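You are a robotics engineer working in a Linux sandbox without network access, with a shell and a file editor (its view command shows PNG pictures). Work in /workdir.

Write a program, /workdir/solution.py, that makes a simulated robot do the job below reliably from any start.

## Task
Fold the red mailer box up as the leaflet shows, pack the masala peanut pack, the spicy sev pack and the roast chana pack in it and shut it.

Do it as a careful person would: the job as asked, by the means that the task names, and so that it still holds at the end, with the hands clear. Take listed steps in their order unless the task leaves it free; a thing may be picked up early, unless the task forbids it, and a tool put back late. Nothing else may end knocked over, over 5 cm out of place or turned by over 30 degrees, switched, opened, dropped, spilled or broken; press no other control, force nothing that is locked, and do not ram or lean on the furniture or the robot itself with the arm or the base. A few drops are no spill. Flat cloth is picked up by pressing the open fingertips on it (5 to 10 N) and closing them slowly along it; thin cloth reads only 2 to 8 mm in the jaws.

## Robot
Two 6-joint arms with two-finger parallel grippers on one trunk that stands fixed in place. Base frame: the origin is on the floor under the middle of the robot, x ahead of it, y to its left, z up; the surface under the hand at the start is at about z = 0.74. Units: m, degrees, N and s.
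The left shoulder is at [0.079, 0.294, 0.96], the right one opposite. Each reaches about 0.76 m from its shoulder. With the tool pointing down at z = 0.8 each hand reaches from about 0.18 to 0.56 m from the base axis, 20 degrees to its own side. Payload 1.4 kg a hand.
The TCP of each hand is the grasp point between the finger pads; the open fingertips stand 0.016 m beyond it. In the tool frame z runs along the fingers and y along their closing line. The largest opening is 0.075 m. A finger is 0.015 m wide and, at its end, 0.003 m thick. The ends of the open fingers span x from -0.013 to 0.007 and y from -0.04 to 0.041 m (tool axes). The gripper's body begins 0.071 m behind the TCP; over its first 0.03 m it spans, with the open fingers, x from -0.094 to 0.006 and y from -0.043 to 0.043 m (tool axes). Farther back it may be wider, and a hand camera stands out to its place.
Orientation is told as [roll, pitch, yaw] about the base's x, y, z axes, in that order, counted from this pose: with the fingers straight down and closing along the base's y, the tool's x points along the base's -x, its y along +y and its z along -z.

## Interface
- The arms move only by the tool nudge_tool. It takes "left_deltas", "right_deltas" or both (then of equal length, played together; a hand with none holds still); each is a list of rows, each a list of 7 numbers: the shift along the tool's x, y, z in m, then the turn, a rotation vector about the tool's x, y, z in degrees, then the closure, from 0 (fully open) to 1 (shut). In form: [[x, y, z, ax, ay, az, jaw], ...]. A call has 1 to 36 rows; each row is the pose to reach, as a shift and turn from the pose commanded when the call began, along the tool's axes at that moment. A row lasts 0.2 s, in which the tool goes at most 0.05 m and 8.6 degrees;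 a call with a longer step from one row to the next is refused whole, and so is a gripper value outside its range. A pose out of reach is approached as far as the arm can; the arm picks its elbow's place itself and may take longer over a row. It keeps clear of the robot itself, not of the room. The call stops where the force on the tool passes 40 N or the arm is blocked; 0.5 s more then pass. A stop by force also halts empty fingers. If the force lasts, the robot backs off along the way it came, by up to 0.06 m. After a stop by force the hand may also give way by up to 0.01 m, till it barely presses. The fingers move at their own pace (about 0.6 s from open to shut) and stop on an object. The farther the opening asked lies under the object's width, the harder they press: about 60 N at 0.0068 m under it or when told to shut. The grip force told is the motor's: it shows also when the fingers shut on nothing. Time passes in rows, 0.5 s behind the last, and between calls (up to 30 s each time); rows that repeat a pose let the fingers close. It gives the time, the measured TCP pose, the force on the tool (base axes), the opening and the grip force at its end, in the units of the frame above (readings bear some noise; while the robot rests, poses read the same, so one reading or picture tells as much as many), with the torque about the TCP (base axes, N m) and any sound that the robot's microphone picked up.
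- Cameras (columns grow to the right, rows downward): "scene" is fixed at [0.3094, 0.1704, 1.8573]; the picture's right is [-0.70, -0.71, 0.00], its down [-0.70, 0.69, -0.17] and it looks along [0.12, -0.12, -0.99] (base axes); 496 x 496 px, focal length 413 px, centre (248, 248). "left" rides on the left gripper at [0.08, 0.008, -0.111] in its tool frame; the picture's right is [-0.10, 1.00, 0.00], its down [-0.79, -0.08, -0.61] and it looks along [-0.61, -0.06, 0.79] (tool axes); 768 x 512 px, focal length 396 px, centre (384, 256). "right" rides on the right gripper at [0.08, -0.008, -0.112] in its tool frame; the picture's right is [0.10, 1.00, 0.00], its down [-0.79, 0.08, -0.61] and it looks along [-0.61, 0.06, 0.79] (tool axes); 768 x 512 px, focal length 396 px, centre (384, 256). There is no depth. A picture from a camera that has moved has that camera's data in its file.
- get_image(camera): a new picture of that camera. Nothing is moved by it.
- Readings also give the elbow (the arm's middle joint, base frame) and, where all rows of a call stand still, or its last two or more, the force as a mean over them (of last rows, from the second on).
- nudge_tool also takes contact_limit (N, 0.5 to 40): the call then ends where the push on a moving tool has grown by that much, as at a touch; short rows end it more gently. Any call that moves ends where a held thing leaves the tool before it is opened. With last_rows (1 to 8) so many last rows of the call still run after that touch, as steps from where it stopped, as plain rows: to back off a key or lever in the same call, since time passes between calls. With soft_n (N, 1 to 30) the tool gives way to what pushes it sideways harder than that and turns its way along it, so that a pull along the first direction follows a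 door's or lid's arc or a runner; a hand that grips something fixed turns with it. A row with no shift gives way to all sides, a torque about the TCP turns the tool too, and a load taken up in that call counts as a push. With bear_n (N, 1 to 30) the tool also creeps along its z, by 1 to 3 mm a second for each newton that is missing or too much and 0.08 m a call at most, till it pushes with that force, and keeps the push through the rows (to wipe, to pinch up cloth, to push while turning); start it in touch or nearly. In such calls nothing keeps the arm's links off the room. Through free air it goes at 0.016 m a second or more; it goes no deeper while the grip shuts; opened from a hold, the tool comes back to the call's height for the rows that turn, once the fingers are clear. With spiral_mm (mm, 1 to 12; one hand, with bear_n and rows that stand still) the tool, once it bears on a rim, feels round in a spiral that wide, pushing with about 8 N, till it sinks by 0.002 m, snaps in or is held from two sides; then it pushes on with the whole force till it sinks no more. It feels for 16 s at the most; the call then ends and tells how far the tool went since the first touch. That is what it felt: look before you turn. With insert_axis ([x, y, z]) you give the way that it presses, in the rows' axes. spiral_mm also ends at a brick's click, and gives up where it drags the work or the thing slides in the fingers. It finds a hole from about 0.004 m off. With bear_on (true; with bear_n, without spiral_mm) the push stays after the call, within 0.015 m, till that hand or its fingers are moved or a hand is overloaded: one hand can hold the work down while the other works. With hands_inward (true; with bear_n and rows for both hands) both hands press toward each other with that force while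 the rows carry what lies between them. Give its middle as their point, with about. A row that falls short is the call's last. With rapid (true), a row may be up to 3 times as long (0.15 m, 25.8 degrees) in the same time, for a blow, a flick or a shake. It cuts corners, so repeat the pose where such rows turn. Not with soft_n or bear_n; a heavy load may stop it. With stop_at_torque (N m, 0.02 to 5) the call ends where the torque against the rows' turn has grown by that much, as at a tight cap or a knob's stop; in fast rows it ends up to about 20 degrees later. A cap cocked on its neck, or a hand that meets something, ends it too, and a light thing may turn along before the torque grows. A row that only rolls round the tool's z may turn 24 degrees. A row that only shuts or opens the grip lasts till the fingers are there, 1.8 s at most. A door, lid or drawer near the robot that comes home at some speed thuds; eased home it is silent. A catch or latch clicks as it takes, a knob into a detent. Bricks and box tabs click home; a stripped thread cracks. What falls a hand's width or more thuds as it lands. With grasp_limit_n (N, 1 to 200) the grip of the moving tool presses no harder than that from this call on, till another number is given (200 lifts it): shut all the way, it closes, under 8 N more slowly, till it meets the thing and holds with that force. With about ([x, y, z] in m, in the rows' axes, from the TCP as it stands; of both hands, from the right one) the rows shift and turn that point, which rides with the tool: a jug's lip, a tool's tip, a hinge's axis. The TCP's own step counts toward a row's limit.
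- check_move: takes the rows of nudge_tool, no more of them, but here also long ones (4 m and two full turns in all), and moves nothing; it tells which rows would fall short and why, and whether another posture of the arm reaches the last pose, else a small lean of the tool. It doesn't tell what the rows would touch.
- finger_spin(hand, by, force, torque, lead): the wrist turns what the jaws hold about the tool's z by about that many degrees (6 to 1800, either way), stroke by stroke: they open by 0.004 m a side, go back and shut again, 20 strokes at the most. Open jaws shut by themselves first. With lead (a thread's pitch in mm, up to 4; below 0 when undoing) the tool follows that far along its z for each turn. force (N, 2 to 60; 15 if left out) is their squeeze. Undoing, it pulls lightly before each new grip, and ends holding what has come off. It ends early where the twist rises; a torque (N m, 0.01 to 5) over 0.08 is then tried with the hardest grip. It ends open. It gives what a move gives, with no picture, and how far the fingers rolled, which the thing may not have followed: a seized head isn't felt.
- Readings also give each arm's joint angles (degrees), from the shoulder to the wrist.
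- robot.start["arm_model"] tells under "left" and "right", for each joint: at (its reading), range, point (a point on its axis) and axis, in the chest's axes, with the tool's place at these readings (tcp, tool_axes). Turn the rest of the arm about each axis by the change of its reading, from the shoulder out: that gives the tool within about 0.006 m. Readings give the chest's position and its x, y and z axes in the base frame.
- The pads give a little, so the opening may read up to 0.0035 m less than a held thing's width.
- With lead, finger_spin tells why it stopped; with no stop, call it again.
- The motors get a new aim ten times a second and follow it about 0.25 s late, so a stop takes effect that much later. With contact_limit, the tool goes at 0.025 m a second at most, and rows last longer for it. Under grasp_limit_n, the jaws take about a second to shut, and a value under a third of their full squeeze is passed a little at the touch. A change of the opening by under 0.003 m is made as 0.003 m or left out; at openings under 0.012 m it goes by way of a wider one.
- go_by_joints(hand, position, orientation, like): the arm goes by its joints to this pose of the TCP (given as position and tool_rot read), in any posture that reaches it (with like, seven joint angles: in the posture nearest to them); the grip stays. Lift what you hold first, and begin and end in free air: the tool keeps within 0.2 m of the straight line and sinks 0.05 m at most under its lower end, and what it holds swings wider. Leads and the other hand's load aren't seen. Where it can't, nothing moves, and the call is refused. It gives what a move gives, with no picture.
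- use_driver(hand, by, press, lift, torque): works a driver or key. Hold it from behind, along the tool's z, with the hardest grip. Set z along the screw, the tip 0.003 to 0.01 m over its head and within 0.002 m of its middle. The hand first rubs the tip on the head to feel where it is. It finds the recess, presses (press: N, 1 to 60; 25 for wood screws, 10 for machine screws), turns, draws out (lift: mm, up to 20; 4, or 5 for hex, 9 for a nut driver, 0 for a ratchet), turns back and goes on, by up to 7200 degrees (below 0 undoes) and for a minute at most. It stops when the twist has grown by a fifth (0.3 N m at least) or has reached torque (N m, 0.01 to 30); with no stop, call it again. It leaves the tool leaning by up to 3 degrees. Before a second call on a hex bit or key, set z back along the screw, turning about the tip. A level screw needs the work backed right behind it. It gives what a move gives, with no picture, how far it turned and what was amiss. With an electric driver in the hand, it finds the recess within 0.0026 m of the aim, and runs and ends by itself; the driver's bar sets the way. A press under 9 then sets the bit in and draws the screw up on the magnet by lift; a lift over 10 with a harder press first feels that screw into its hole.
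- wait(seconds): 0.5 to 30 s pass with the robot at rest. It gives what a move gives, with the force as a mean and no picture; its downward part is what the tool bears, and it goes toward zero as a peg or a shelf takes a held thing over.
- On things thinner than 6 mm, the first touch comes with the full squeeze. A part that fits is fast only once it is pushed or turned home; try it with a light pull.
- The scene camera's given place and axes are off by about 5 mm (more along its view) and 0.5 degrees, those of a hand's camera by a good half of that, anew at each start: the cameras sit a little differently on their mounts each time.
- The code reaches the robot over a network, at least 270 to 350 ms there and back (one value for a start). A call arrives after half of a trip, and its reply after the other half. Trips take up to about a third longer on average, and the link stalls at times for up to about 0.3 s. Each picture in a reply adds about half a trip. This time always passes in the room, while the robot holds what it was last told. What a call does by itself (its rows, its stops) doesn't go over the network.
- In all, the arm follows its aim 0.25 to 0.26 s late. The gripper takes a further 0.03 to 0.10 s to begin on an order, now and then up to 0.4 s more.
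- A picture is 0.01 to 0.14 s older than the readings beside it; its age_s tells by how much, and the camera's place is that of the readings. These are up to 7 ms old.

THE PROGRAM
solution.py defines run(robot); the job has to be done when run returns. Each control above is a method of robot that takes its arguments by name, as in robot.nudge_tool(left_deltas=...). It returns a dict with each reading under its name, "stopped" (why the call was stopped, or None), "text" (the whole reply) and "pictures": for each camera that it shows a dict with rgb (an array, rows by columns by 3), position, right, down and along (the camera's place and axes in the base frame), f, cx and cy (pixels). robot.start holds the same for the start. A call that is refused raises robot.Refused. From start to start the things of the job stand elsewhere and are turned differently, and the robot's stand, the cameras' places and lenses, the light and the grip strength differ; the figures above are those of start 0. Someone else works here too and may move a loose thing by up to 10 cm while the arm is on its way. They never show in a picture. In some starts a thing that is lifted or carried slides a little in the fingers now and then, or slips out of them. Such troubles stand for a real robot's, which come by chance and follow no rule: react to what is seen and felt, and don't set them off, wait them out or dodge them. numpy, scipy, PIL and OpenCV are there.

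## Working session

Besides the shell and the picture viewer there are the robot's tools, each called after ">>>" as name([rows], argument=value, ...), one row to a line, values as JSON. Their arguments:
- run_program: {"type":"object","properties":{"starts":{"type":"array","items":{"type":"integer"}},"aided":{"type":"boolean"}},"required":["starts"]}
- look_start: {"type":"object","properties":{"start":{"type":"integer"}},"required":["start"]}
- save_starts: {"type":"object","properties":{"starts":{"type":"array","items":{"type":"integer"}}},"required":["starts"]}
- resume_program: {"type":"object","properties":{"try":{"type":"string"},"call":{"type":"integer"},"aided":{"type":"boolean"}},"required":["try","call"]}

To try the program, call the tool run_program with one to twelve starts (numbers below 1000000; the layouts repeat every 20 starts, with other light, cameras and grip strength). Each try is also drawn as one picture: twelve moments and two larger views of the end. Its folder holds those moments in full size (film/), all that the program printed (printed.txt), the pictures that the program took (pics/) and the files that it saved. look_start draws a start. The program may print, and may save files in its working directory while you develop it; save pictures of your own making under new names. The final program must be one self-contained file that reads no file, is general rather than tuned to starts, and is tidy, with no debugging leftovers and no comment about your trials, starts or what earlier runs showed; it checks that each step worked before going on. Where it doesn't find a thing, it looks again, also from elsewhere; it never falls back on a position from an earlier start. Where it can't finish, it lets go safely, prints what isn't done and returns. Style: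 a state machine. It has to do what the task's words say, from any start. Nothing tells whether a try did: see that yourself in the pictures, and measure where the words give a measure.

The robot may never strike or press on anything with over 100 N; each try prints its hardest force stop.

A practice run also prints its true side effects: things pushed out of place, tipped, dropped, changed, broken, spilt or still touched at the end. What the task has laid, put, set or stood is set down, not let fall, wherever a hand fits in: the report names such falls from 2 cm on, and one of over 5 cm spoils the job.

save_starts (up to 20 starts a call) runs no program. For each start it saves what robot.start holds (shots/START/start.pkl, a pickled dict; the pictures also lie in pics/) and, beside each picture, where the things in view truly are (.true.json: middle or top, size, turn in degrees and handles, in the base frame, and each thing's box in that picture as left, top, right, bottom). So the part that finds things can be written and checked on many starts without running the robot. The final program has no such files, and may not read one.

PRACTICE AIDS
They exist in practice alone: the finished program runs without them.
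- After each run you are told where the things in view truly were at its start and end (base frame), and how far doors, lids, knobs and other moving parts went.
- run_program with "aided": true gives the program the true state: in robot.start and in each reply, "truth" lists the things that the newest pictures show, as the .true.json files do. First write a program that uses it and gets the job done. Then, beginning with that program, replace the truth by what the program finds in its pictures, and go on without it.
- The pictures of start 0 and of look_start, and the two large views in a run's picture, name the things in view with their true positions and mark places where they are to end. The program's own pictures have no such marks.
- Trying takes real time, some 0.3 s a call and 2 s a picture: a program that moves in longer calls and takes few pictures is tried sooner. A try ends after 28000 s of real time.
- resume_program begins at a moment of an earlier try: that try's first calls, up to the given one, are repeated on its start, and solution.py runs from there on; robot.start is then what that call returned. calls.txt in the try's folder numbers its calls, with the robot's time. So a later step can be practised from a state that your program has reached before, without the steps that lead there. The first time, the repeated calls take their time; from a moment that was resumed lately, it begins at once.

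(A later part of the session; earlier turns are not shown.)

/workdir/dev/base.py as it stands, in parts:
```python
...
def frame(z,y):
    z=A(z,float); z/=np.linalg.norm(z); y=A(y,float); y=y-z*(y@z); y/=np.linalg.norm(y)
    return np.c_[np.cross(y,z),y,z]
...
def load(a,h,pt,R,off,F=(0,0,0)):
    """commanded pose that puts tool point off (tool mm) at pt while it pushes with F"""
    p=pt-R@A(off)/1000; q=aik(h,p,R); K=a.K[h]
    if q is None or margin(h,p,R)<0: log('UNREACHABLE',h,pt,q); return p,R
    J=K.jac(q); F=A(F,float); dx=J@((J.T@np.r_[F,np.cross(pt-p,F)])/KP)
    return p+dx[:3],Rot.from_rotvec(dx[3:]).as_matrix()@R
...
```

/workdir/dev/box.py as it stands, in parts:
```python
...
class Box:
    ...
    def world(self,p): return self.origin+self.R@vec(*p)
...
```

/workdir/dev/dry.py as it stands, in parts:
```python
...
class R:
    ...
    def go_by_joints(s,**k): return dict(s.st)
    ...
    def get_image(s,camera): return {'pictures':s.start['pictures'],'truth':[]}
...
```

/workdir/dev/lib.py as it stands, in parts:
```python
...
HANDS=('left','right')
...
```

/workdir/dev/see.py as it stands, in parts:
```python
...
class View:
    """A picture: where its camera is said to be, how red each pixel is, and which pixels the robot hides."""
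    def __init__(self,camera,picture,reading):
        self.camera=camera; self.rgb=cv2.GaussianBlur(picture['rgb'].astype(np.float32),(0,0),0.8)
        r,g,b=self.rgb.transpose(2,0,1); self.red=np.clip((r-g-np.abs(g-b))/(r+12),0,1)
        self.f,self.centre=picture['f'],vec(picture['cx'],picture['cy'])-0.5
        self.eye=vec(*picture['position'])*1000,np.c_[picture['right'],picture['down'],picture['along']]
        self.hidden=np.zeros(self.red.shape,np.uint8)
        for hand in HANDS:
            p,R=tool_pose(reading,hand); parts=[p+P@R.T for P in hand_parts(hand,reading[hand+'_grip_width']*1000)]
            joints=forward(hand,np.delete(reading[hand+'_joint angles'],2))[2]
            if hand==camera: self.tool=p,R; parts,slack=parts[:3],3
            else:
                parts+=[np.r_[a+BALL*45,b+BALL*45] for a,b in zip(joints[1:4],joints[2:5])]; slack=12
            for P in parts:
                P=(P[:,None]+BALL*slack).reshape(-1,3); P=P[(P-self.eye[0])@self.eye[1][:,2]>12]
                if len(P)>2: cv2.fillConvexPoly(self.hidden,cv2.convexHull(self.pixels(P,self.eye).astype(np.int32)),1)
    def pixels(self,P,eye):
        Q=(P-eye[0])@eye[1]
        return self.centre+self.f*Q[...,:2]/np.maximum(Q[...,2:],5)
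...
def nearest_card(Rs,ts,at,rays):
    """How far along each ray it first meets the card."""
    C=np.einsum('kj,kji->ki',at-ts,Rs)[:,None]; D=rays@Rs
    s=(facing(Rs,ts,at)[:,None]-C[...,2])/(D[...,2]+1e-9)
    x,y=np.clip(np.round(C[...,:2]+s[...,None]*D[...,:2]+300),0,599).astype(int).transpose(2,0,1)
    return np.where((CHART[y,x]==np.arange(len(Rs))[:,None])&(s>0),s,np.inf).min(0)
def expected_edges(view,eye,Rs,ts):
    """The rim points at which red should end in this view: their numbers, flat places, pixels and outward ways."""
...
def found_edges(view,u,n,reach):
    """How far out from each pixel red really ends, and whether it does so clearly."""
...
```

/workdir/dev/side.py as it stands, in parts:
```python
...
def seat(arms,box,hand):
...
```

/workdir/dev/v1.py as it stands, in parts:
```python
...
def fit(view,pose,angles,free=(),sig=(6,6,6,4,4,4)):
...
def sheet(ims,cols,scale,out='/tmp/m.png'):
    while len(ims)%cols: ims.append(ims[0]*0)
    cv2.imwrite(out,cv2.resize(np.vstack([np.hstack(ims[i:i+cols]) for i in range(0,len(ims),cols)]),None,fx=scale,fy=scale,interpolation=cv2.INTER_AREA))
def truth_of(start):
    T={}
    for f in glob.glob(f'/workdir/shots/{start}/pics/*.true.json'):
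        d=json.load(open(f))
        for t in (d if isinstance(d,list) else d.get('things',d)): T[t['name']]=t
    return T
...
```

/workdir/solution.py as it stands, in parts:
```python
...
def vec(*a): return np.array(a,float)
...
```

```bash
cd /workdir
cat > dev/v4.py <<'E'
__name__='x'; exec(open('/workdir/dev/v1.py').read())
ims=[]
for st in (0,2,7,13):
    s=pickle.load(open(f'/workdir/shots/{st}/start.pkl','rb'))
    for cam in HANDS:
        v=View(cam,s['pictures'][cam],s); p,R=v.tool
        for sy in(-1,1):
            P=p+np.array([[5,sy*37.5,16],[5,sy*40.5,16],[-5,sy*37.5,16],[6,sy*37.5,0],[6,sy*42,0],[-24,sy*37.5,0]])@R.T; u=v.pixels(P,v.eye); c=np.round(u[0]).astype(int)
            im=s['pictures'][cam]['rgb'][c[1]-25:c[1]+45,c[0]-35:c[0]+35,::-1]; im=cv2.resize(im,None,fx=4,fy=4,interpolation=cv2.INTER_NEAREST)
            for q in u: cv2.circle(im,tuple(((q-c+(35.5,25.5))*4).astype(int).tolist()),2,(0,255,255),-1)
            ims.append(im)
sheet(ims,4,0.9)
E
python3 dev/v4.py
```

```text
(no output)
```

View /tmp/m.png

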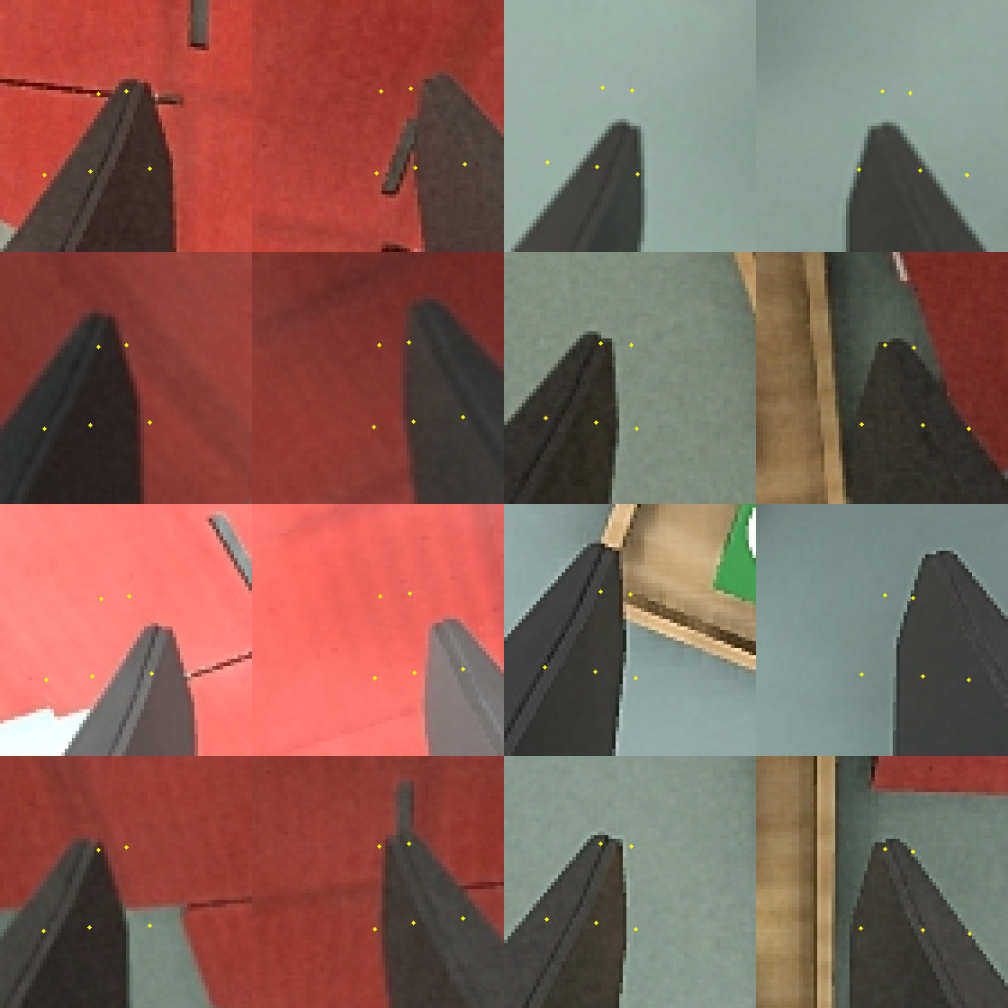

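```bash
cd /workdir; for f in a4 b2 c1; do echo "# $f"; grep -v mute dev/$f.py; done; for r in 051 062 069; do echo "# $r"; sed -n '/^def run/,$p' runs/${r}_start0/solution.py; done; python3 -c "import black" ; python3 -c "import pyflakes"; sed -E -e 's/ +/ /g' -e 's/\[ /[/g' -e "s/'//g" runs/051_start0/log.txt | grep -E "SEE|angle|flick|seat" | cut -c1-170
```

```text
# a4
def run(robot):
    arms,box=begin(robot,(412,111,93))
    lift_chain(arms,box); fold_front(arms,box); fold_back(arms,box)
# b2
def run(robot):
    arms,box=again(robot,'062_start0/upright_left')
    a=arms.aim['right']; h=box.world((-56.4,0,1.35)); Q=rot(box.R@EY,10)
    arms.move('right',a.but(point=h+Q@(a.point-h),R=Q@a.R),tag='turn'); peek(arms,box,'left')
    roll_side(arms,box,'left','right')
    arms.move('left',arms.aim['left'].but(jaw=0.4),grasp_limit_n=200,loose=True,tag='open'); peek(arms,box,'left','openL')
    arms.move('left',arms.aim['left'].but(point=box.world((-20,85,110))),tag='up'); peek(arms,box,'right','upL')
# c1
import os
def run(robot):
    arms,box=again(robot,'067_start0/seatedL_left')
    let_go(arms,box,'right',90); park(arms,'right')
    grab_side(arms,box,'left')
    carry(arms,box,'left',vec(8,89.7,25),tool(0,65),eval(os.environ.get('POSE','(375,190,-3)')))
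    arms.move('left',arms.aim['left'].but(point=arms.where('left'),push=(0,0,-15)),step=12,tag='lean'); peek(arms,box,'right','poseC')
    fold_ear(arms,box,'right',1); fold_ear(arms,box,'right',-1)
    roll_side(arms,box,'right','left')
    arms.move('right',arms.aim['right'].but(point=arms.aim['right'].point+(0,0,90)),tag='up'); peek(arms,box,'right','seatedR')
# 051
def run(robot):
    arms,box=begin(robot,(412,111,93))
    lift_chain(arms,box); fold_front(arms,box); fold_back(arms,box)
# 062
def run(robot):
    arms,box=again(robot,'058_start0/fearL_left')
    upright(arms,box,'left')
    a=arms.aim['right']; h=box.world((-56.4,0,1.35)); Q=rot(box.R@EY,10)
    arms.move('right',a.but(point=h+Q@(a.point-h),R=Q@a.R),tag='turn'); peek(arms,box,'left')
    arms.robot.wait(seconds=15); peek(arms,box,'left')
    roll_side(arms,box,'left','right')
    arms.move('left',arms.aim['left'].but(jaw=0.4),grasp_limit_n=200,loose=True,tag='open'); peek(arms,box,'left','openL')
    arms.move('left',arms.aim['left'].but(point=box.world((-20,85,110))),tag='up'); peek(arms,box,'left','upL'); peek(arms,box,'right','upL')
# 069
def run(robot):
    arms,box=again(robot,'067_start0/seatedL_left')
    let_go(arms,box,'right',90); park(arms,'right')
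    grab_side(arms,box,'left')
    carry(arms,box,'left',vec(8,89.7,25),tool(0,65),eval(os.environ.get('POSE','(375,190,-3)')))
    arms.move('left',arms.aim['left'].but(point=arms.where('left'),push=(0,0,-15)),step=12,tag='lean'); peek(arms,box,'right','poseC')
    fold_ear(arms,box,'right',1); fold_ear(arms,box,'right',-1)
    roll_side(arms,box,'right','left')
    arms.move('right',arms.aim['right'].but(point=arms.aim['right'].point+(0,0,90)),tag='up'); peek(arms,box,'right','seatedR')
t55 flick l at[261. 20.2 105. ] e[2.2 0.5 -3. ] F[-8.1 0.8 -0.9] w75.0
 SEE flick {lid: 4.5} ([0.413, 0.113, 0.741], 93.0, 0)
 SEE up {tuck: 1.6, lid: 20.3, back: 37.7, wingR: 0.6} ([0.413, 0.113, 0.741], 93.0, 0)
 SEE down {tuck: 1.4, back: 13.6, lid: 8.0} ([0.413, 0.113, 0.742], 93.0, 0)
 SEE fup {front: 58.8, back: 12.4, outerL: 0.6, outerR: 0.6, lid: 7.1} ([0.412, 0.114, 0.742], 92.0, 0)
 angle 141.33166367270874
 SEE {front: 141.5, back: 12.4, fearL: -13.4, fearR: -13.4, lid: 7.1} ([0.412, 0.114, 0.741], 92.0, 0)
 angle 147.80277771277207
 SEE {front: 146.8, back: 12.4, fearL: -27.9, fearR: -27.9, lid: 7.1} ([0.412, 0.114, 0.741], 92.0, 0)
 angle 154.27749985208612
 SEE {front: 154.5, back: 12.4, fearL: -54.1, fearR: -54.1, lid: 7.1} ([0.412, 0.114, 0.741], 92.0, 0)
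 SEE frest {front: 88.2, back: 12.2, fearL: -33.6, fearR: -33.6, lid: 6.6} ([0.411, 0.115, 0.754], 92.0, 12)
 SEE lean {front: 70.2, tuck: 1.3, back: 12.0, fearL: -16.6, fearR: -18.1, lid: 6.6} ([0.41, 0.107, 0.742], 91.0, 0)
 SEE b1 {tuck: 1.3, front: 70.4, back: 93.6, lid: 19.9, fearL: -16.1, fearR: -16.1} ([0.41, 0.107, 0.742], 90.0, 0)
 SEE b2 {front: 70.3, back: 45.4, lid: 8.4, fearL: -15.8, fearR: -15.9, tuck: 1.2, wingR: 0.6} ([0.41, 0.107, 0.741], 90.0, 0)
 angle 142.38710303503987
 SEE {back: 138.2, front: 70.2, lid: -33.1, bearL: -6.5, fearL: -15.5, fearR: -15.6, bearR: -6.5, wingR: 0.6} ([0.41, 0.106, 0.741], 90.0, 0)
 angle 149.1761687349804
 SEE {back: 145.4, front: 70.1, lid: -42.1, bearL: -23.3, fearL: -15.4, fearR: -15.5, bearR: -23.3, wingR: 0.6} ([0.41, 0.106, 0.741], 90.0, 0)
 angle 156.3339039270045
 SEE {back: 154.4, front: 70.0, lid: -50.5, bearL: -53.3, fearL: -15.3, bearR: -53.3, wingR: 0.6, fearR: -15.4} ([0.41, 0.106, 0.741], 90.0, 0)
 SEE brest {lid: -29.3, front: 74.3, tuck: -1.1, back: 85.8, bearL: -33.7, fearL: -23.6, wingR: 0.6, fearR: -23.6, bearR: -33.7} ([0.41, 0.106, 0.742], 90.0, 0)
 SEE brest {lid: -29.3, front: 74.3, tuck: -1.1, back: 85.8, bearL: -33.7, fearL: -23.6, wingR: 0.6, fearR: -23.6, bearR: -33.7} ([0.41, 0.106, 0.742], 90.0, 0)Traceback (most recent call last):
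  File "<string>", line 1, in <module>
    import black
ModuleNotFoundError: No module named 'black'
Traceback (most recent call last):
  File "<string>", line 1, in <module>
    import pyflakes
ModuleNotFoundError: No module named 'pyflakes'
```

```bash
cd /workdir; for r in 056 058; do echo "# $r"; sed -n '/^def run/,$p' runs/${r}_start0/solution.py; done; sed -E -e 's/ +/ /g' -e 's/\[ /[/g' -e "s/'//g" runs/058_start0/log.txt | grep -E "SEE" | head -6| cut -c1-220;  sed -E -e 's/ +/ /g' -e 's/\[ /[/g' -e "s/'//g" runs/062_start0/log.txt | grep -E "SEE" | head -4| cut -c1-220; sed -E -e 's/ +/ /g' -e 's/\[ /[/g' -e "s/'//g" runs/069_start0/log.txt | grep -E "SEE" | head -5| cut -c1-260
cat > dev/v5.py <<'E'
"""per-edge residuals on the flat blank"""
__name__='x'; exec(open('/workdir/dev/v1.py').read())
res={}
for st in range(20):
    s=pickle.load(open(f'/workdir/shots/{st}/start.pkl','rb')); b=truth_of(st)['red mailer box']; pose=vec(b['centre'][0]*1000,b['centre'][1]*1000,(b['yaw']+180)%180-90,0,0,0)
    for cam in('left','scene'):
        v=View(cam,s['pictures'][cam],s); r=fit(v,pose,{},sig=(6,6,6,4,4,4) if cam!='scene' else (5,5,8,.6,.6,.6)); eye,Rs,ts=r['model']
        k,flat,u,n=expected_edges(v,eye,Rs,ts); off,ok=found_edges(v,u,n,6 if cam=='left' else 3); p=RIM_PANEL[k]
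        sp=np.sum((v.pixels(np.einsum('nij,nj->ni',Rs[p],flat+RIM_OUT[k])+ts[p],eye)-u)*n,1)
        for kk,o,g,a in zip(k,off,ok,sp):
            if g and a>0.3: res.setdefault((NAMES[RIM_PANEL[kk]].rstrip('LR'),round(RIM[kk,0]),abs(round(RIM[kk,1])),cam[0]),[]).append(o/a)
last=None
for key in sorted(res):
    if len(res[key])>3 and abs(np.median(res[key]))>0.55: print(key,f'{np.median(res[key]):.1f}',end='; ')
E
python3 dev/v5.py | tr -d "'"
```

```text
# 056
def run(robot):
    CTX['n']=83; arms,box=begin(robot,(410,106,90)); box.angles.update(lid=-29,front=74,back=86,bearL=-34,bearR=-34,fearL=-24,fearR=-24)
    turn_box(arms,box,(400,170,12))
    arms.swing(left=[Aim((400,440,880),tool(-60,60))])
    R=tool(78,55)
    arms.swing(right=[box.aim((-5,-140,120),R,jaw=1)])
    hold(arms,box,'right',(-5,-58),R,20)
    fold_ear(arms,box,'left',1); fold_ear(arms,box,'left',-1)
    arms.swing(left=[box.aim((0,260,90),tool(-60,60))])
    lift_side(arms,box,'left')
    if robot.start.get('mock'): box.angles.update(outerL=49,topL=10,innerL=5)
    roll_side(arms,box,'left')
# 058
def run(robot):
    arms,box=again(robot,'056_start0/turned_left')
    arms.swing(left=[Aim((400,440,880),tool(-60,60))])
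    grab_front(arms,box,'right',-55); peek(arms,box,'right','held')
    fold_ear(arms,box,'left',1); fold_ear(arms,box,'left',-1)
    roll_side(arms,box,'left','right')
 SEE held #100 {fearR: -25.4, front: 78.6, back: 79.7, bearR: -33.2, fearL: -25.5, wingR: 0.6} ([0.402, 0.176, 0.742], 17.0, 0)
 SEE bearLmax #104 {bearL: 164.7, fearR: -25.4, front: 78.8, back: 78.0, lid: -29.4, fearL: -25.5} ([0.402, 0.176, 0.742], 17.0, 0)
 SEE bearL #106 {fearR: -25.4, front: 78.8, fearL: -25.5, bearL: 87.1, back: 78.2} ([0.402, 0.176, 0.742], 17.0, 0)
 SEE fearLmax #110 {fearL: 159.7, fearR: -25.4, front: 78.8, bearL: 87.1, back: 78.2, bearR: -33.1} ([0.402, 0.176, 0.742], 17.0, 0)
 SEE fearL #112 {fearR: -25.4, front: 78.8, bearL: 87.1, fearL: 84.4, back: 78.2} ([0.402, 0.176, 0.742], 17.0, 0)
 SEE tiltL #115 {fearR: -27.9, front: 79.0, outerR: 5.8, topR: 2.7, back: 78.2, bearR: -31.2, fearL: 84.4, innerR: 2.3} ([0.405, 0.174, 0.767], 18.0, 11)
 SEE nudged #115 {bearL: 87.0, fearR: -25.4, front: 78.3, wingL: -1.1, fearL: 84.3, back: 92.4, lid: -30.7} ([0.405, 0.174, 0.741], 15.0, 0)
 SEE upright #117 {fearR: -25.4, front: 78.3, wingL: -1.4, bearL: 87.0, back: 85.4, fearL: 84.3} ([0.405, 0.174, 0.742], 15.0, 0)
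 SEE #119 {fearR: -25.4, front: 88.5, wingL: -1.4, bearL: 87.0, back: 85.4, fearL: 84.3} ([0.405, 0.174, 0.742], 15.0, 0)
 SEE #121 {fearR: -25.4, front: 88.5, wingL: -1.4, bearL: 87.0, back: 85.4, fearL: 84.3} ([0.405, 0.174, 0.742], 16.0, 0)
 SEE poseC #163 {innerL: 95.7, outerL: 89.6, bearL: 89.5, topL: 84.7, fearL: 89.5, back: 87.9, front: 88.8, wingL: -1.4, lid: -29.5, bearR: -32.1, tuck: -1.1} ([0.375, 0.188, 0.743], -1.0, 1)
 SEE bearRmax #167 {innerL: 95.7, outerL: 89.6, bearR: 171.7, bearL: 89.5, topL: 84.8, fearL: 89.5, back: 87.9, wingR: 0.6, lid: -29.5, front: 88.8} ([0.376, 0.188, 0.743], -1.0, 1)
 SEE bearR #169 {innerL: 95.7, outerL: 89.6, bearL: 89.5, topL: 84.8, fearL: 89.5, topR: 1.1, fearR: -26.5, innerR: 1.2, bearR: 91.0, back: 88.0} ([0.376, 0.188, 0.743], -1.0, 1)
 SEE fearRmax #173 {innerL: 95.6, outerL: 89.6, fearR: 166.1, topL: 84.8, fearL: 89.5, front: 88.8, bearR: 91.0, back: 88.0, topR: 1.1, wingL: -1.4} ([0.376, 0.188, 0.743], -1.0, 1)
 SEE fearR #175 {innerL: 95.6, outerL: 89.6, topL: 84.8, fearL: 89.5, topR: 1.1, bearR: 91.0, innerR: 1.2, fearR: 87.8, wingR: 0.6, back: 88.0} ([0.376, 0.188, 0.743], -1.0, 1)
(bear, 101, 142, s) -0.9; (bear, 106, 139, l) -0.6; (bear, 106, 139, s) -1.6; (bear, 109, 133, s) -1.3; (bear, 112, 127, s) -1.3; (bear, 116, 121, s) -1.4; (bear, 118, 107, s) -1.1; (bear, 118, 114, s) -1.3; (bear, 119, 93, s) -1.3; (bear, 119, 100, s) -1.3; (front, -122, 13, s) -0.9; (front, -60, 90, l) 1.1; (inner, -51, 225, s) -0.7; (inner, -48, 228, s) -0.9; (inner, -36, 228, l) 0.6; (inner, -36, 228, s) 0.6; (inner, -30, 228, l) 0.6; (inner, -24, 228, l) 0.6; (inner, 0, 228, s) -0.6; (inner, 6, 228, s) -0.6; (inner, 36, 228, l) 0.6; (inner, 48, 228, s) -1.2; (inner, 51, 219, s) -1.5; (inner, 51, 225, s) -1.9; (inner, 52, 200, s) -1.5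; (inner, 52, 206, s) -1.4; (inner, 52, 213, s) -1.3; (inner, 53, 181, s) -1.4; (inner, 53, 187, s) -1.4; (inner, 53, 194, s) -1.4; (inner, 54, 168, s) -1.6; (inner, 54, 175, s) -1.5; (lid, 222, 82, l) 2.7; (lid, 222, 82, s) 4.3; (outer, -58, 155, s) -0.6; (outer, -55, 158, l) 0.8; (outer, -55, 158, s) 1.1; (outer, 55, 158, l) 0.7; (outer, 55, 158, s) 0.6; (outer, 58, 149, s) -1.6; (outer, 58, 155, s) -1.9; (top, 54, 162, s) -1.0; (tuck, 278, 72, l) 0.9; (tuck, 278, 72, s) 0.9; (tuck, 284, 66, l) 0.8; (tuck, 284, 66, s) 0.9; (tuck, 289, 12, l) -0.7; (tuck, 289, 18, l) -0.6; (tuck, 289, 24, l) -0.6; (tuck, 289, 31, l) -0.6; (wing, 126, 97, l) -1.0; (wing, 126, 97, s) -1.8; (wing, 129, 104, l) -1.5; (wing, 129, 104, s) -2.1; (wing, 134, 110, l) -1.9; (wing, 134, 110, s) -2.3; (wing, 138, 116, l) -2.1; (wing, 138, 116, s) -2.6; (wing, 143, 120, l) -1.7; (wing, 143, 120, s) -2.2; (wing, 148, 124, l) -1.8; (wing, 148, 124, s) -2.1; (wing, 153, 128, l) -1.2; (wing, 153, 128, s) -1.5; (wing, 160, 132, s) -0.7; (wing, 204, 134, l) 0.9; (wing, 204, 134, s) 0.6; (wing, 206, 128, l) 1.2; (wing, 206, 128, s) 1.0; (wing, 208, 122, l) 1.1; (wing, 208, 122, s) 1.2; (wing, 210, 115, l) 1.0; (wing, 210, 115, s) 1.3; (wing, 212, 109, l) 1.2; (wing, 212, 109, s) 1.3; (wing, 215, 103, l) 1.3; (wing, 215, 103, s) 1.4; (wing, 217, 97, l) 1.4; (wing, 217, 97, s) 1.5; (wing, 219, 91, l) 1.3; (wing, 219, 91, s) 1.6; (wing, 221, 85, l) 1.3; (wing, 221, 85, s) 2.2; 
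```

```bash
mkdir -p /workdir/src; cd /workdir/src; cat > a_arms.py <<'E'
"""Fold the red mailer box up, pack the three snack packs in it and shut it.

Lengths are in mm, angles in degrees and forces in N; only the calls to the robot use metres.
The box frame has its origin under the middle of the base, X towards the lid and Y to the left.
"""
import re
from dataclasses import dataclass, replace

import cv2
import numpy as np
from scipy.ndimage import map_coordinates
from scipy.optimize import least_squares
from scipy.spatial.transform import Rotation


class Trouble(Exception):
    """A step did not go as planned."""


# ------------------------------------------------------------------------------------ geometry

def vec(*values):
    return np.array(values, float)


def unit(v):
    return v / np.linalg.norm(v)


def sind(angle):
    return np.sin(np.radians(angle))


def cosd(angle):
    return np.cos(np.radians(angle))


def heading(v):
    return np.degrees(np.arctan2(v[1], v[0]))


def turn(v):
    """The rotation matrix of a rotation vector."""
    angle = np.linalg.norm(v)
    if angle < 1e-9:
        return np.eye(3)
    K = np.array([[0, -v[2], v[1]], [v[2], 0, -v[0]], [-v[1], v[0], 0]]) / angle
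    return np.eye(3) + sind(angle) * K + (1 - cosd(angle)) * K @ K


def rot(axis, angle):
    return turn(unit(axis) * angle)


def turn_of(R):
    return Rotation.from_matrix(R).as_rotvec(degrees=True)


EX, EY, EZ = np.eye(3)
TABLE = 740.0


# ---------------------------------------------------------------------------------------- arms

HANDS = ('left', 'right')
SIDE = {'left': 1, 'right': -1}
OPEN = 75.0
TIP = vec(0, 0, 16)
DOWN = np.diag([-1.0, 1, -1])
JOINT_LOW = vec(-148, -88, 2, -88, 2, -118)
JOINT_HIGH = vec(173, 118, 175, 88, 178, 118)
JOINT_STIFFNESS = vec(80, 80, 80, 10, 10, 10) * 1000  # N mm per radian


def tool(azimuth, slope, roll=0):
    """Fingers towards the azimuth, sloping down; without roll they close level, camera behind."""
    return rot(EZ, azimuth) @ rot(EY, slope - 90) @ DOWN @ rot(EZ, roll)


def foot(hand):
    """Where the arm's first axis passes the shoulder."""
    return vec(60, 300 * SIDE[hand], 960)


def forward(hand, q):
    """The TCP, the tool's axes, and a point and the axis of each joint."""
    s = SIDE[hand]
    out = vec(cosd(q[0]), -s * sind(q[0]), 0)
    across = vec(-out[1], out[0], 0)

    def link(angle):
        return sind(angle) * out + cosd(angle) * EZ

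    shoulder = foot(hand) + 20 * out
    elbow = shoulder + 264 * link(q[1])
    bend = elbow + 245 * link(q[1] + q[2]) + 60 * link(q[1] + q[2] - 90)
    pitch = q[1] + q[2] + q[3]
    wrist, up = bend + 74 * link(pitch), link(pitch - 90)
    z = rot(s * up, q[4] - 90) @ link(pitch)
    x = rot(-s * z, q[5]) @ -up
    points = np.array([foot(hand), shoulder, elbow, bend, wrist, wrist])
    axes = np.array([-s * EZ, across, across, across, s * up, -s * z])
    return wrist + 166 * z + 44 * x, np.c_[x, np.cross(z, x), z], points, axes


def inverse(hand, tcp, R):
    """The joint angles for a pose of the tool; one that is too far gives a stretched arm."""
    s, z = SIDE[hand], R[:, 2]
    wrist = tcp + R @ vec(-44, 0, -166) - foot(hand)
    out = unit(wrist * (1, 1, 0))
    pitch = np.arctan2(-z[2], z @ out)
    r, h = wrist @ out - 20 - 74 * np.cos(pitch), wrist[2] + 74 * np.sin(pitch)
    upper, fore, span = 264, np.hypot(245, 60), np.hypot(r, h)
    first = np.arctan2(h, r) + np.arccos(np.clip(
        (upper ** 2 + span ** 2 - fore ** 2) / (2 * upper * span), -1, 1))
    second = np.arctan2(h - upper * np.sin(first), r - upper * np.cos(first)) - np.arctan2(60, 245)
    unrolled = -(np.sin(pitch) * out + np.cos(pitch) * EZ)
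    return np.degrees([
        -s * np.arctan2(out[1], out[0]), np.pi / 2 - first, first - second, pitch + second,
        np.pi / 2 + s * np.arcsin(np.clip(z @ np.cross(EZ, out), -1, 1)),
        -s * np.arctan2(np.cross(unrolled, R[:, 0]) @ z, unrolled @ R[:, 0])])


def read_pose(reading, hand):
    R = Rotation.from_euler('xyz', reading[hand + '_tool_rot'], degrees=True).as_matrix() @ DOWN
    return vec(*reading[hand + '_position']) * 1000, R


def read_joints(reading, hand):
    return np.delete(reading[hand + '_joint angles'], 2)


def true_pose(reading, hand, offset):
    """The pose of the tool, given how far each joint is from its reading."""
    q, (p, R) = read_joints(reading, hand), read_pose(reading, hand)
    (p0, R0), (p1, R1) = forward(hand, q)[:2], forward(hand, q + offset)[:2]
    return p + p1 - p0, R1 @ R0.T @ R


@dataclass
class Aim:
    """Where the point `at` of the tool is to be, how the tool is turned, and what it pushes with.

    gap is the opening of the jaws (None keeps it) and pace the longest row on the way there.
    """
    point: np.ndarray
    R: np.ndarray
    at: np.ndarray = (0, 0, 16)
    push: np.ndarray = (0, 0, 0)
    gap: float = None
    pace: float = None

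    def __post_init__(self):
        self.point, self.at, self.push = vec(*self.point), vec(*self.at), vec(*self.push)

    @property
    def tcp(self):
        return self.point - self.R @ self.at

    def but(self, **changes):
        return replace(self, **{'gap': None, 'pace': None, **changes})

    def shifted(self, by, **changes):
        return self.but(point=self.point + by, **changes)

    def turned(self, pivot, R, **changes):
        return self.but(point=pivot + R @ (self.point - pivot), R=R @ self.R, **changes)


def leeway(hand, aim):
    """How many degrees the aim leaves to a joint's limit or to a nearly stretched elbow."""
    q = inverse(hand, aim.tcp, aim.R)
    return min((q - JOINT_LOW).min(), (JOINT_HIGH - q).min(), q[2] - 25)


class Arms:
    """Moves the two soft arms by aims in true room coordinates."""

    def __init__(self, robot):
        self.robot, self.reading = robot, robot.start
        self.offset = {hand: np.zeros(6) for hand in HANDS}
        self.sent = {hand: read_pose(self.reading, hand) for hand in HANDS}
        self.gap = {hand: min(OPEN, self.width(hand)) for hand in HANDS}
        self.aim = {hand: Aim(*self.sent[hand], at=(0, 0, 0)) for hand in HANDS}
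        self.unsure = set(HANDS)

    def width(self, hand):
        return self.reading[hand + '_grip_width'] * 1000

    def here(self, hand, **changes):
        """The hand's last aim, moved to where the hand has got to and without a push."""
        p, R = true_pose(self.reading, hand, self.offset[hand])
        return self.aim[hand].but(**{'point': p + R @ self.aim[hand].at, 'push': (0, 0, 0), **changes})

    def where(self, hand):
        return self.here(hand).point

    def joints(self, hand, aim):
        """Joint angles for an aim; at a joint's limit the tool leans so as to keep to the point."""
        low, high = JOINT_LOW + self.offset[hand], JOINT_HIGH + self.offset[hand]
        low[2] = 20
        q = inverse(hand, aim.tcp, aim.R)
        if np.all((low < q) & (q < high)):
            return q

        def miss(q):
            p, R = forward(hand, q)[:2]
            return np.r_[p + R @ aim.at - aim.point, 0.5 * turn_of(R @ aim.R.T)]

        best = least_squares(miss, np.clip(q, low + 1, high - 1), bounds=(low, high), xtol=1e-4)
        if np.linalg.norm(best.fun[3:]) > 0.5 * 20:
            raise Trouble(f'the {hand} hand cannot reach {aim.point.round()}')
        return best.x

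    def command(self, hand, aim):
        """The pose to ask for, so that the joints give way to the aim under its push."""
        q = self.joints(hand, aim)
        _, _, points, axes = forward(hand, q)
        give = np.degrees(np.cross(axes, aim.point - points) @ aim.push / JOINT_STIFFNESS)
        return forward(hand, np.clip(q + give - self.offset[hand], JOINT_LOW, JOINT_HIGH))[:2]

    def rows(self, hand, aims, pace, bend):
        """The poses and openings, row by row, that lead through the aims."""
        rows, (p0, R0), gap0 = [], self.sent[hand], self.gap[hand]
        for aim in aims:
            p, R = self.command(hand, aim)
            gap, v = gap0 if aim.gap is None else aim.gap, turn_of(R0.T @ R)
            n = int(np.ceil(max(1, np.linalg.norm(p - p0) / (aim.pace or pace), np.linalg.norm(v) / bend)))
            rows += [(p0 + (p - p0) * k, R0 @ turn(v * k), gap0 + (gap - gap0) * k)
                     for k in np.arange(1, n + 1) / n]
            p0, R0, gap0 = p, R, gap
        return rows

    def play(self, paths, pace=40, bend=8, rest=0, **options):
        """Take the hands through their aims side by side, and return the number of clicks heard."""
        rows = {hand: self.rows(hand, aims, pace, bend) for hand, aims in paths.items()}
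        self.aim.update({hand: aims[-1] for hand, aims in paths.items()})
        count = max(map(len, rows.values())) + rest
        for hand in rows:
            rows[hand] += rows[hand][-1:] * (count - len(rows[hand]))
        return self.send(rows, count, **options)

    def send(self, rows, count, holding=False, **options):
        """Send rows; a stop is trouble, unless card merely slid from between the fingers."""
        done = clicks = 0
        while done < count:
            last, deltas = min(done + 36, count), {}
            for hand in rows:
                p0, R0 = self.sent[hand]
                deltas[hand + '_deltas'] = [
                    np.r_[R0.T @ (p - p0) / 1000, turn_of(R0.T @ R), np.clip(1 - gap / OPEN, 0, 1)].tolist()
                    for p, R, gap in rows[hand][done:last]]
            try:
                self.reading = self.robot.nudge_tool(**deltas, **options)
            except self.robot.Refused as refusal:
                raise Trouble(f'a move was refused: {refusal}')
            clicks += str(self.reading.get('heard')).count('click')
            stop = self.reading['stopped'] or '; '.join(
                f'{key}: {text}' for key, text in self.reading.items() if 'reach' in key)
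            slid = 'left the tool' in stop and not holding and re.search(r'row (\d+)', stop)
            if slid:
                last = done + max(1, int(slid[1]))
            for hand in rows:
                p, R, self.gap[hand] = rows[hand][last - 1]
                self.sent[hand] = read_pose(self.reading, hand) if stop else (p, R)
            if stop:
                self.unsure |= set(rows)
                if not slid:
                    raise Trouble(stop)
            done = last
        return clicks

    def move(self, hand, *aims, **how):
        return self.play({hand: aims}, **how)

    def jaws(self, hand, gap, force=200):
        """Open or shut the fingers where they are, and wait for them."""
        if gap == 0:
            self.unsure.discard(None)
        return self.send({hand: [(*self.sent[hand], gap)]}, 1, grasp_limit_n=force)

    def settle(self, hand):
        """Command the pose that the hand has, so that later shifts count from a known pose."""
        p, R = read_pose(self.reading, hand)
        angles = Rotation.from_matrix(R @ DOWN).as_euler('xyz', degrees=True)
        try:
            self.reading = self.robot.go_by_joints(
                hand=hand, position=(p / 1000).tolist(), orientation=angles.tolist(),
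                like=list(self.reading[hand + '_joint angles']))
        except self.robot.Refused:
            return
        self.sent[hand] = p, R
        self.unsure.discard(hand)

    def swing(self, **goals):
        """Move through free air, along straight lines in the joints."""
        paths = {}
        for hand, aims in goals.items():
            if hand in self.unsure:
                self.settle(hand)
            q0, paths[hand] = inverse(hand, *self.sent[hand]) + self.offset[hand], []
            for aim in aims:
                q, (p0, R0) = self.joints(hand, aim), forward(hand, q0)[:2]
                n = int(np.ceil(max(1, np.linalg.norm(aim.tcp - p0) / 38, np.abs(q - q0).max() / 10,
                                    np.linalg.norm(turn_of(R0.T @ aim.R)) / 7.4)))
                paths[hand] += [Aim(*forward(hand, q0 + (q - q0) * k / n)[:2], (0, 0, 0), gap=aim.gap)
                                for k in range(1, n)] + [aim]
                q0 = q
        self.play(paths, pace=49, bend=8.5)
E
python3 - <<'E'
s=open('a_arms.py').read()
s=s.replace("""        if gap == 0:
            self.unsure.discard(None)
""","")
open('a_arms.py','w').write(s)
E
cat > b_box.py <<'E'


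# ----------------------------------------------------------------------------------------- box

CARD = 2.7
HALF_X, HALF_Y = 56.4, 93.2


def cut_blank():
    """For each panel its parent, its crease (axis and place) and its outline in the flat blank."""
    def mirrored(half):
        return half + [(x, -y) for x, y in half[::-1]]

    notch = [(-121.6 + 10 * sind(a), 10 * cosd(a)) for a in (0, 25, 50, 75)]
    corner = [(264 + 25 * sind(a), 52 + 25 * cosd(a)) for a in (0, 22, 45, 68, 90)]
    panels = {
        'base': (None, None, mirrored([(-HALF_X, HALF_Y), (HALF_X, HALF_Y)])),
        'front': ('base', (0, -HALF_X), mirrored([(-HALF_X, 89.8), (-121.6, 89.8)] + notch)),
        'back': ('base', (0, HALF_X), mirrored([(HALF_X, 89.8), (121.7, 89.8)])),
        'lid': ('back', (0, 121.7), mirrored([(121.7, 81.6), (230.7, 81.6)])),
        'tuck': ('lid', (0, 230.7), mirrored([(230.7, 77)] + corner))}
    ear = [(60, 89.8), (60, 139), (63, 142), (104, 142), (117.3, 118), (119.5, 89.8)]
    wing = [(123, 81.6), (128, 100), (138, 113), (151, 124.5), (171, 137), (204, 137), (223.5, 81.6)]
    for side, s in SIDE.items():
        for name, parent, crease, outline in (
                ('front ear', 'front', 89.8, [(-x, y) for x, y in ear]),
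                ('back ear', 'back', 89.8, ear),
                ('wing', 'lid', 81.6, wing),
                ('outer', 'base', HALF_Y, [(-58.2, HALF_Y), (-58.2, 158.3), (58.2, 158.3), (58.2, HALF_Y)]),
                ('top', f'{side} outer', 158.3, [(-54, 158.3), (-54, 165.3), (54, 165.3), (54, 158.3)]),
                ('inner', f'{side} top', 165.3, [(-54, 165.3), (-51, 228.3), (51, 228.3), (54, 165.3)])):
            panels[f'{side} {name}'] = parent, (1, s * crease), [(x, s * y) for x, y in outline]
    return panels


def crease_of(name):
    """A point of the panel's crease in the flat blank, and the way from it into the panel."""
    axis, place = PANELS[name][1]
    out = np.eye(3)[axis] * np.sign(place)
    return out * abs(place) + EZ * CARD / 2, out


PANELS = cut_blank()
NAMES = list(PANELS)
CREASES = {name: (crease_of(name)[0], np.cross(crease_of(name)[1], EZ)) for name in NAMES[1:]}


def fold(angles):
    """For each panel the turn and shift that take its flat coordinates to the box frame."""
    frames = {'base': (np.eye(3), np.zeros(3))}
    for name, (point, axis) in CREASES.items():
        R, t = frames[PANELS[name][0]]
        bend = turn(axis * angles.get(name, 0))
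        frames[name] = R @ bend, t + R @ (point - bend @ point)
    return frames


class Box:
    """Where the box stands and how far each crease is folded."""

    def __init__(self, x, y, yaw):
        self.angles = dict.fromkeys(CREASES, 0.0)
        self.place(x, y, yaw)

    def place(self, x, y, yaw):
        self.pose, self.origin, self.R = vec(x, y, yaw), vec(x, y, TABLE), rot(EZ, yaw)

    def world(self, point):
        return self.origin + self.R @ vec(*point)

    def local(self, point):
        return self.R.T @ (point - self.origin)

    def panel(self, name, angles=()):
        """The frame of a panel, with some creases taken to be folded otherwise."""
        return fold({**self.angles, **dict(angles)})[name]

    def aim(self, point, R, push=(0, 0, 0), **more):
        """An aim that is given in the box frame."""
        return Aim(self.world(point), self.R @ R, push=self.R @ vec(*push), **more)
E
cat > c_see.py <<'E'


# -------------------------------------------------------------------------------------- seeing

def chart_blank():
    """A map of the flat blank's panels, and points all round them: panel, place, way out, cut or not."""
    chart, rows = np.full((600, 600), -1, np.int32), []
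    for k, outline in enumerate(OUTLINES):
        cv2.fillPoly(chart, [np.round((outline[:, :2] + 300) * 16).astype(np.int32)], k, shift=4)
    for k, outline in enumerate(OUTLINES):
        ahead = np.roll(outline, -1, 0)
        up = EZ * np.sign(np.cross(outline, ahead).sum(0)[2])
        for a, b in zip(outline, ahead):
            n, out = int(np.linalg.norm(b - a) / 6), np.cross(unit(b - a), up)
            for p in a + np.outer((np.arange(n) + 0.5) / max(n, 1), b - a):
                x, y, _ = np.round(p + 2 * out + 300).astype(int)
                rows.append((k, p, out, chart[y, x] < 0))
    return chart, *map(np.array, zip(*rows))


def carries(name, panel):
    """Whether the panel moves with the crease of that name."""
    return panel is not None and (panel == name or carries(name, PANELS[panel][0]))


def corners(x, y, z):
    return np.array(np.meshgrid(x, y, z), float).reshape(3, -1).T


OUTLINES = [np.c_[outline, np.zeros(len(outline))] for _, _, outline in PANELS.values()]
CHART, RIM_PANEL, RIM, RIM_OUT, RIM_CUT = chart_blank()
CARRIED = np.array([[carries(name, panel) for name in CREASES] for panel in NAMES])
BALL = np.array([unit(v) for v in corners(*[(-1, 0, 1)] * 3) if v.any()])
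FINGER = np.r_[corners((-6, 6), (0, 3), 16), corners(-80, (0, 8), -45), corners(6, (0, 24), -45),
               corners((-95, 6), (0, 24), -58)]
GRIPPER = (corners((-95, 8), (-46, 46), (-60, -88)), corners((-74, -14), (-30, 30), (-85, -195)),
           np.r_[corners((66, 102), (-24, 24), (-133, -100)), corners(-15, (-6, 6), -120)])
FINGER_ENDS = np.array([(5, -39, 16), (5, 39, 16)])

# What a look estimates, as parts of one vector: each camera's seat on its mount (shift and turn),
# each arm's joint offsets, their play at that moment, the pose of the box and its creases.
MOUNT = {'scene': slice(0, 6), 'left': slice(6, 12), 'right': slice(12, 18)}
OFFSET = {'left': slice(18, 24), 'right': slice(24, 30)}
LASTING = 30
POSE, ANGLES = slice(30, 36), slice(36, 36 + len(CREASES))
PLAY = vec(0.3, 0.25, 0.3, 0.5, 0.5, 0.5)


class View:
    """A picture: where its camera is said to be, how red each pixel is, and which the robot hides."""

    def __init__(self, camera, picture, reading, offsets):
        self.camera, self.reading = camera, reading
        self.rgb = cv2.GaussianBlur(picture['rgb'].astype(np.float32), (0, 0), 0.8)
        r, g, b = self.rgb.transpose(2, 0, 1)
        self.red = np.clip((r - g - np.abs(g - b)) / (r + 12), 0, 1)
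        self.f, self.centre = picture['f'], vec(picture['cx'], picture['cy']) - 0.5
        self.seat = vec(*picture['position']) * 1000, np.c_[picture['right'], picture['down'], picture['along']]
        if camera in HANDS:
            p, R = read_pose(reading, camera)
            self.seat = R.T @ (self.seat[0] - p), R.T @ self.seat[1]
        self.scale = 4 if camera in HANDS else 1
        self.offsets = offsets

    def mounted(self, state):
        """The camera's place and axes on what carries it."""
        (at, axes), error = self.seat, state[MOUNT[self.camera]]
        return at + axes @ error[:3], axes @ turn(error[3:])

    def eye(self, state, play=0):
        """The camera's place and axes in the room."""
        at, axes = self.mounted(state)
        if self.camera not in HANDS:
            return at, axes
        p, R = true_pose(self.reading, self.camera, state[OFFSET[self.camera]] + play)
        return p + R @ at, R @ axes

    def pixels(self, points, eye):
        seen = (points - eye[0]) @ eye[1]
        return self.centre + self.f * seen[..., :2] / np.maximum(seen[..., 2:], 5)

    def rays(self, pixels, eye):
        return np.c_[(pixels - self.centre) / self.f, np.ones(len(pixels))] @ eye[1].T

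    def mask_robot(self, state):
        """Mark the pixels that the arms may hide, and weigh the others as card or not card."""
        eye, self.hidden = self.eye(state), np.zeros(self.red.shape, np.uint8)
        for hand in HANDS:
            p, R = true_pose(self.reading, hand, state[OFFSET[hand]])
            finger = FINGER + (0, self.reading[hand + '_grip_width'] * 500, 0)
            parts = [p + part @ R.T for part in (finger, finger * (1, -1, 1), *GRIPPER)]
            joints = forward(hand, read_joints(self.reading, hand))[2]
            parts += [np.r_[a + 45 * BALL, b + 45 * BALL] for a, b in zip(joints[1:4], joints[2:5])]
            for part in parts[:3] if hand == self.camera else parts:
                part = (part[:, None] + BALL * (2.5 if hand == self.camera else 10)).reshape(-1, 3)
                part = part[(part - eye[0]) @ eye[1][:, 2] > 12]
                if len(part) > 2:
                    cv2.fillConvexPoly(self.hidden, cv2.convexHull(self.pixels(part, eye).astype(np.int32)), 1)
        self.weight = self.shrunk(np.clip((self.red - 0.33) * 8, -1, 1))

    def shrunk(self, evidence):
        return cv2.resize((evidence * (1 - self.hidden)).astype(np.float32), None, fx=1 / self.scale,
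                          fy=1 / self.scale, interpolation=cv2.INTER_AREA)

    def shadow(self, outlines, eye):
        """The small picture's pixels that these flat shapes cover."""
        image = np.zeros(self.weight.shape, np.uint8)
        pixels = ((self.pixels(np.concatenate(outlines), eye) + 0.5) / self.scale - 0.5) * 8
        for polygon in np.split(np.clip(pixels, -3e4, 3e4).astype(np.int32), np.cumsum([*map(len, outlines)])[:-1]):
            cv2.fillPoly(image, [polygon], 1, shift=3)
        return image

    def cover(self, outlines, eye):
        """How well the shapes cover what is red and nothing else."""
        return float(np.vdot(self.shadow(outlines, eye), self.weight))

    def red_ends(self, pixels, ways, reach):
        """How far out from each pixel the red ends, and whether it does so clearly."""
        steps = np.arange(-reach - 3, reach + 4.0)
        x, y = (pixels[:, None] + steps[:, None] * ways[:, None]).transpose(2, 0, 1)
        red = np.minimum(map_coordinates(self.red, (y, x), order=1, mode='nearest'), 0.55)
        hidden = map_coordinates(self.hidden, (y, x), order=0, cval=1)
        drop = (red[:, :-4] + red[:, 1:-3] - red[:, 3:-1] - red[:, 4:]) / 2
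        drop *= (hidden[:, :-4] + hidden[:, 4:] == 0) & (red[:, :-4] > 0.3)
        best = 1 + np.argmax((drop * (1 - 0.4 * (steps[2:-2] / reach) ** 2))[:, 1:-1], 1)
        before, peak, after = (drop[np.arange(len(best)), best + k] for k in (-1, 0, 1))
        fine = np.clip((before - after) / np.minimum(2 * (before - 2 * peak + after), -1e-3), -1, 1)
        return steps[best + 2] + fine, peak > 0.17


class Shape:
    """The panels of the box in the room, as a state vector has them."""

    def __init__(self, state):
        x, y, yaw, lift, roll, pitch = state[POSE]
        frames = fold(dict(zip(CREASES, state[ANGLES]))).values()
        self.origin, self.R = vec(x, y, TABLE + lift), rot(EZ, yaw) @ turn(vec(roll, pitch, 0))
        self.turns = self.R @ np.array([R for R, _ in frames])
        self.shifts = self.origin + np.array([t for _, t in frames]) @ self.R.T

    def outlines(self):
        return [(flat + EZ * CARD / 2) @ R.T + t for flat, R, t in zip(OUTLINES, self.turns, self.shifts)]

    def faces(self, at):
        """The height, in the flat blank, of the face that each panel turns to this place."""
        return np.where(np.sum((at - self.shifts) * self.turns[:, :, 2], 1) > CARD / 2, CARD, 0)

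    def first_hit(self, at, rays):
        """How far along each ray it first meets the card."""
        start, ways = np.einsum('kj,kji->ki', at - self.shifts, self.turns)[:, None], rays @ self.turns
        far = (self.faces(at)[:, None] - start[..., 2]) / (ways[..., 2] + 1e-9)
        x, y, _ = np.clip(np.round(start + far[..., None] * ways + 300), 0, 599).astype(int).transpose(2, 0, 1)
        return np.where((CHART[y, x] == np.arange(len(NAMES))[:, None]) & (far > 0), far, np.inf).min(0)

    def edges(self, view, eye):
        """The rim points where red should end in this view: panel, place, pixel and way out."""
        def placed(flat):
            return np.einsum('nij,nj->ni', self.turns[RIM_PANEL], flat) + self.shifts[RIM_PANEL]

        face = np.outer(self.faces(eye[0])[RIM_PANEL], EZ)
        points = placed(RIM + face)
        pixels, depth = view.pixels(points, eye), (points - eye[0]) @ eye[1][:, 2]
        along, out, rim = (view.pixels(placed(RIM + to), eye) - pixels
                           for to in (face + np.cross(EZ, RIM_OUT), face + RIM_OUT, CARD * EZ - face))
        ways = along[:, ::-1] * (1, -1) / (np.linalg.norm(along, axis=1)[:, None] + 1e-9)
        ways *= np.sign(np.sum(out * ways, 1))[:, None]
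        k = np.flatnonzero((depth > 30) & np.all((pixels > 4) & (pixels < 2 * view.centre - 4), 1))
        k = k[view.hidden[pixels[k, 1].astype(int), pixels[k, 0].astype(int)] == 0]
        spread = np.sum(out * ways, 1)[k] + 0.02
        by = np.maximum(2.5, 1.6 * spread)
        within, beyond = (self.first_hit(eye[0], view.rays(pixels[k] + s * by[:, None] * ways[k], eye))
                          for s in (-1, 1))
        cut_shows = RIM_CUT[k] & (np.sum(rim * ways, 1)[k] > 2) & (beyond > depth[k])
        k = k[(np.abs(within - depth[k]) < by / spread + 3) & (np.isinf(beyond) | cut_shows)]
        return RIM_PANEL[k], points[k], pixels[k], ways[k]

    def twists(self):
        """How the panels move with each number of the pose and with each crease."""
        turns = [twist(R @ point + t, R @ axis)
                 for (point, axis), R, t in zip(CREASES.values(), self.turns[1:], self.shifts[1:])]
        pose = [slide(EX), slide(EY), twist(self.origin, EZ), slide(EZ),
                twist(self.origin, self.R[:, 0]), twist(self.origin, self.R[:, 1])]
        return np.array(pose).T, np.array(turns).T


def slide(way):
    return np.r_[way, 0, 0, 0]


def twist(point, axis):
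    return np.radians(np.r_[np.cross(point, axis), axis])


def pulls(view, eye, points, ways):
    """How far each point's pixel goes along its way for a unit slide or twist of the point."""
    seen = (points - eye[0]) @ eye[1]
    slope = np.c_[ways, -np.sum(ways * seen[:, :2], 1) / seen[:, 2]] * view.f / seen[:, 2:] @ eye[1].T
    return np.c_[slope, np.cross(points, slope)], view.f / seen[:, 2]


def mount_twists(eye):
    return np.array([slide(axis) for axis in eye[1].T] + [twist(eye[0], axis) for axis in eye[1].T]).T


def climb(score, start, spread, tries, rng):
    """Improve a vector by random steps in one or two of its numbers at a time."""
    best, top = start, score(start)
    free = np.flatnonzero(spread)
    for _ in range(tries):
        trial, k = best.copy(), rng.choice(free, rng.integers(1, 3))
        trial[k] += rng.normal(size=len(k)) * spread[k] * rng.choice((0.15, 0.5, 1.5))
        value = score(trial)
        if value > top:
            best, top = trial, value
    return best, top


class Eyes:
    """Fits the folded blank to pictures, and learns on the way how cameras and joints are off."""

    def __init__(self, robot, arms, box):
        self.robot, self.arms, self.box = robot, arms, box
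        self.rng = np.random.default_rng(0)
        self.errors = np.zeros(LASTING)
        hand_mount, joints = (3, 3, 5, 0.3, 0.3, 0.3), (1, 1, 1.3, 2.5, 2.5, 2.5)
        self.covariance = np.diag(np.r_[5, 5, 9, 0.5, 0.5, 0.5, hand_mount, hand_mount, joints, joints] ** 2)
        self.doubt = {}

    def state(self):
        return np.r_[self.errors, self.box.pose, 0, 0, 0, [self.box.angles[name] for name in CREASES]]

    def take(self, camera):
        picture = self.robot.get_image(camera=camera)['pictures'][camera]
        view = View(camera, picture, self.arms.reading, self.arms.offset)
        view.mask_robot(self.errors)
        return view

    def fit(self, views, start, prior, spread, reaches):
        """Move the model's edges onto those in the pictures; return it with its doubt and its match."""
        size = len(start) + 6 * len(views)
        state, prior = np.r_[start, np.zeros(size - len(start))], np.r_[prior, np.zeros(size - len(start))]
        known = np.diag(np.r_[np.ones(LASTING), spread, np.tile(PLAY, len(views))] ** -2.0)
        known[:LASTING, :LASTING] = np.linalg.inv(self.covariance)
        for reach in reaches:
            shape, found = Shape(state), []
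            for k, view in enumerate(views):
                play = slice(len(start) + 6 * k, len(start) + 6 * k + 6)
                found.append(self.measure(view, shape, state, play, reach))
            panel, slopes, misses, noise, clear = map(np.concatenate, zip(*found))
            step = np.zeros(size)
            for slack in (4, 4, 2, 1, 1, 1):
                left = (misses - slopes @ step) / noise
                weight = clear / (3 * noise * (1 + (left / slack) ** 2)) ** 2
                information = known + slopes.T @ (weight[:, None] * slopes)
                step = np.linalg.solve(information, slopes.T @ (weight * misses) + known @ (prior - state))
            state = state + step
        hits = clear & (np.abs(left) < 1.5)
        return state[:len(start)], np.linalg.inv(information), panel, hits

    def measure(self, view, shape, state, play, reach):
        """For each expected edge in a view: panel, slopes by the state, miss, noise, and if it is clear."""
        eye = view.eye(state, state[play])
        panel, points, pixels, ways = shape.edges(view, eye)
        pull, zoom = pulls(view, eye, points, ways)
        slopes = np.zeros((len(panel), len(state)))
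        of_pose, of_creases = shape.twists()
        slopes[:, POSE], slopes[:, ANGLES] = pull @ of_pose, pull @ of_creases * CARRIED[panel]
        slopes[:, MOUNT[view.camera]] = -pull @ mount_twists(eye)
        if view.camera in HANDS:
            joints = forward(view.camera, read_joints(view.reading, view.camera))[2:]
            slopes[:, play] = slopes[:, OFFSET[view.camera]] = -pull @ np.array([*map(twist, *joints)]).T
        else:
            reach = max(3, reach // 3)
        misses, clear = view.red_ends(pixels, ways, reach)
        return panel, slopes, misses, np.hypot(max(0.6, reach / 5), 0.5 * zoom), clear
E
```

```text
(no output)
```

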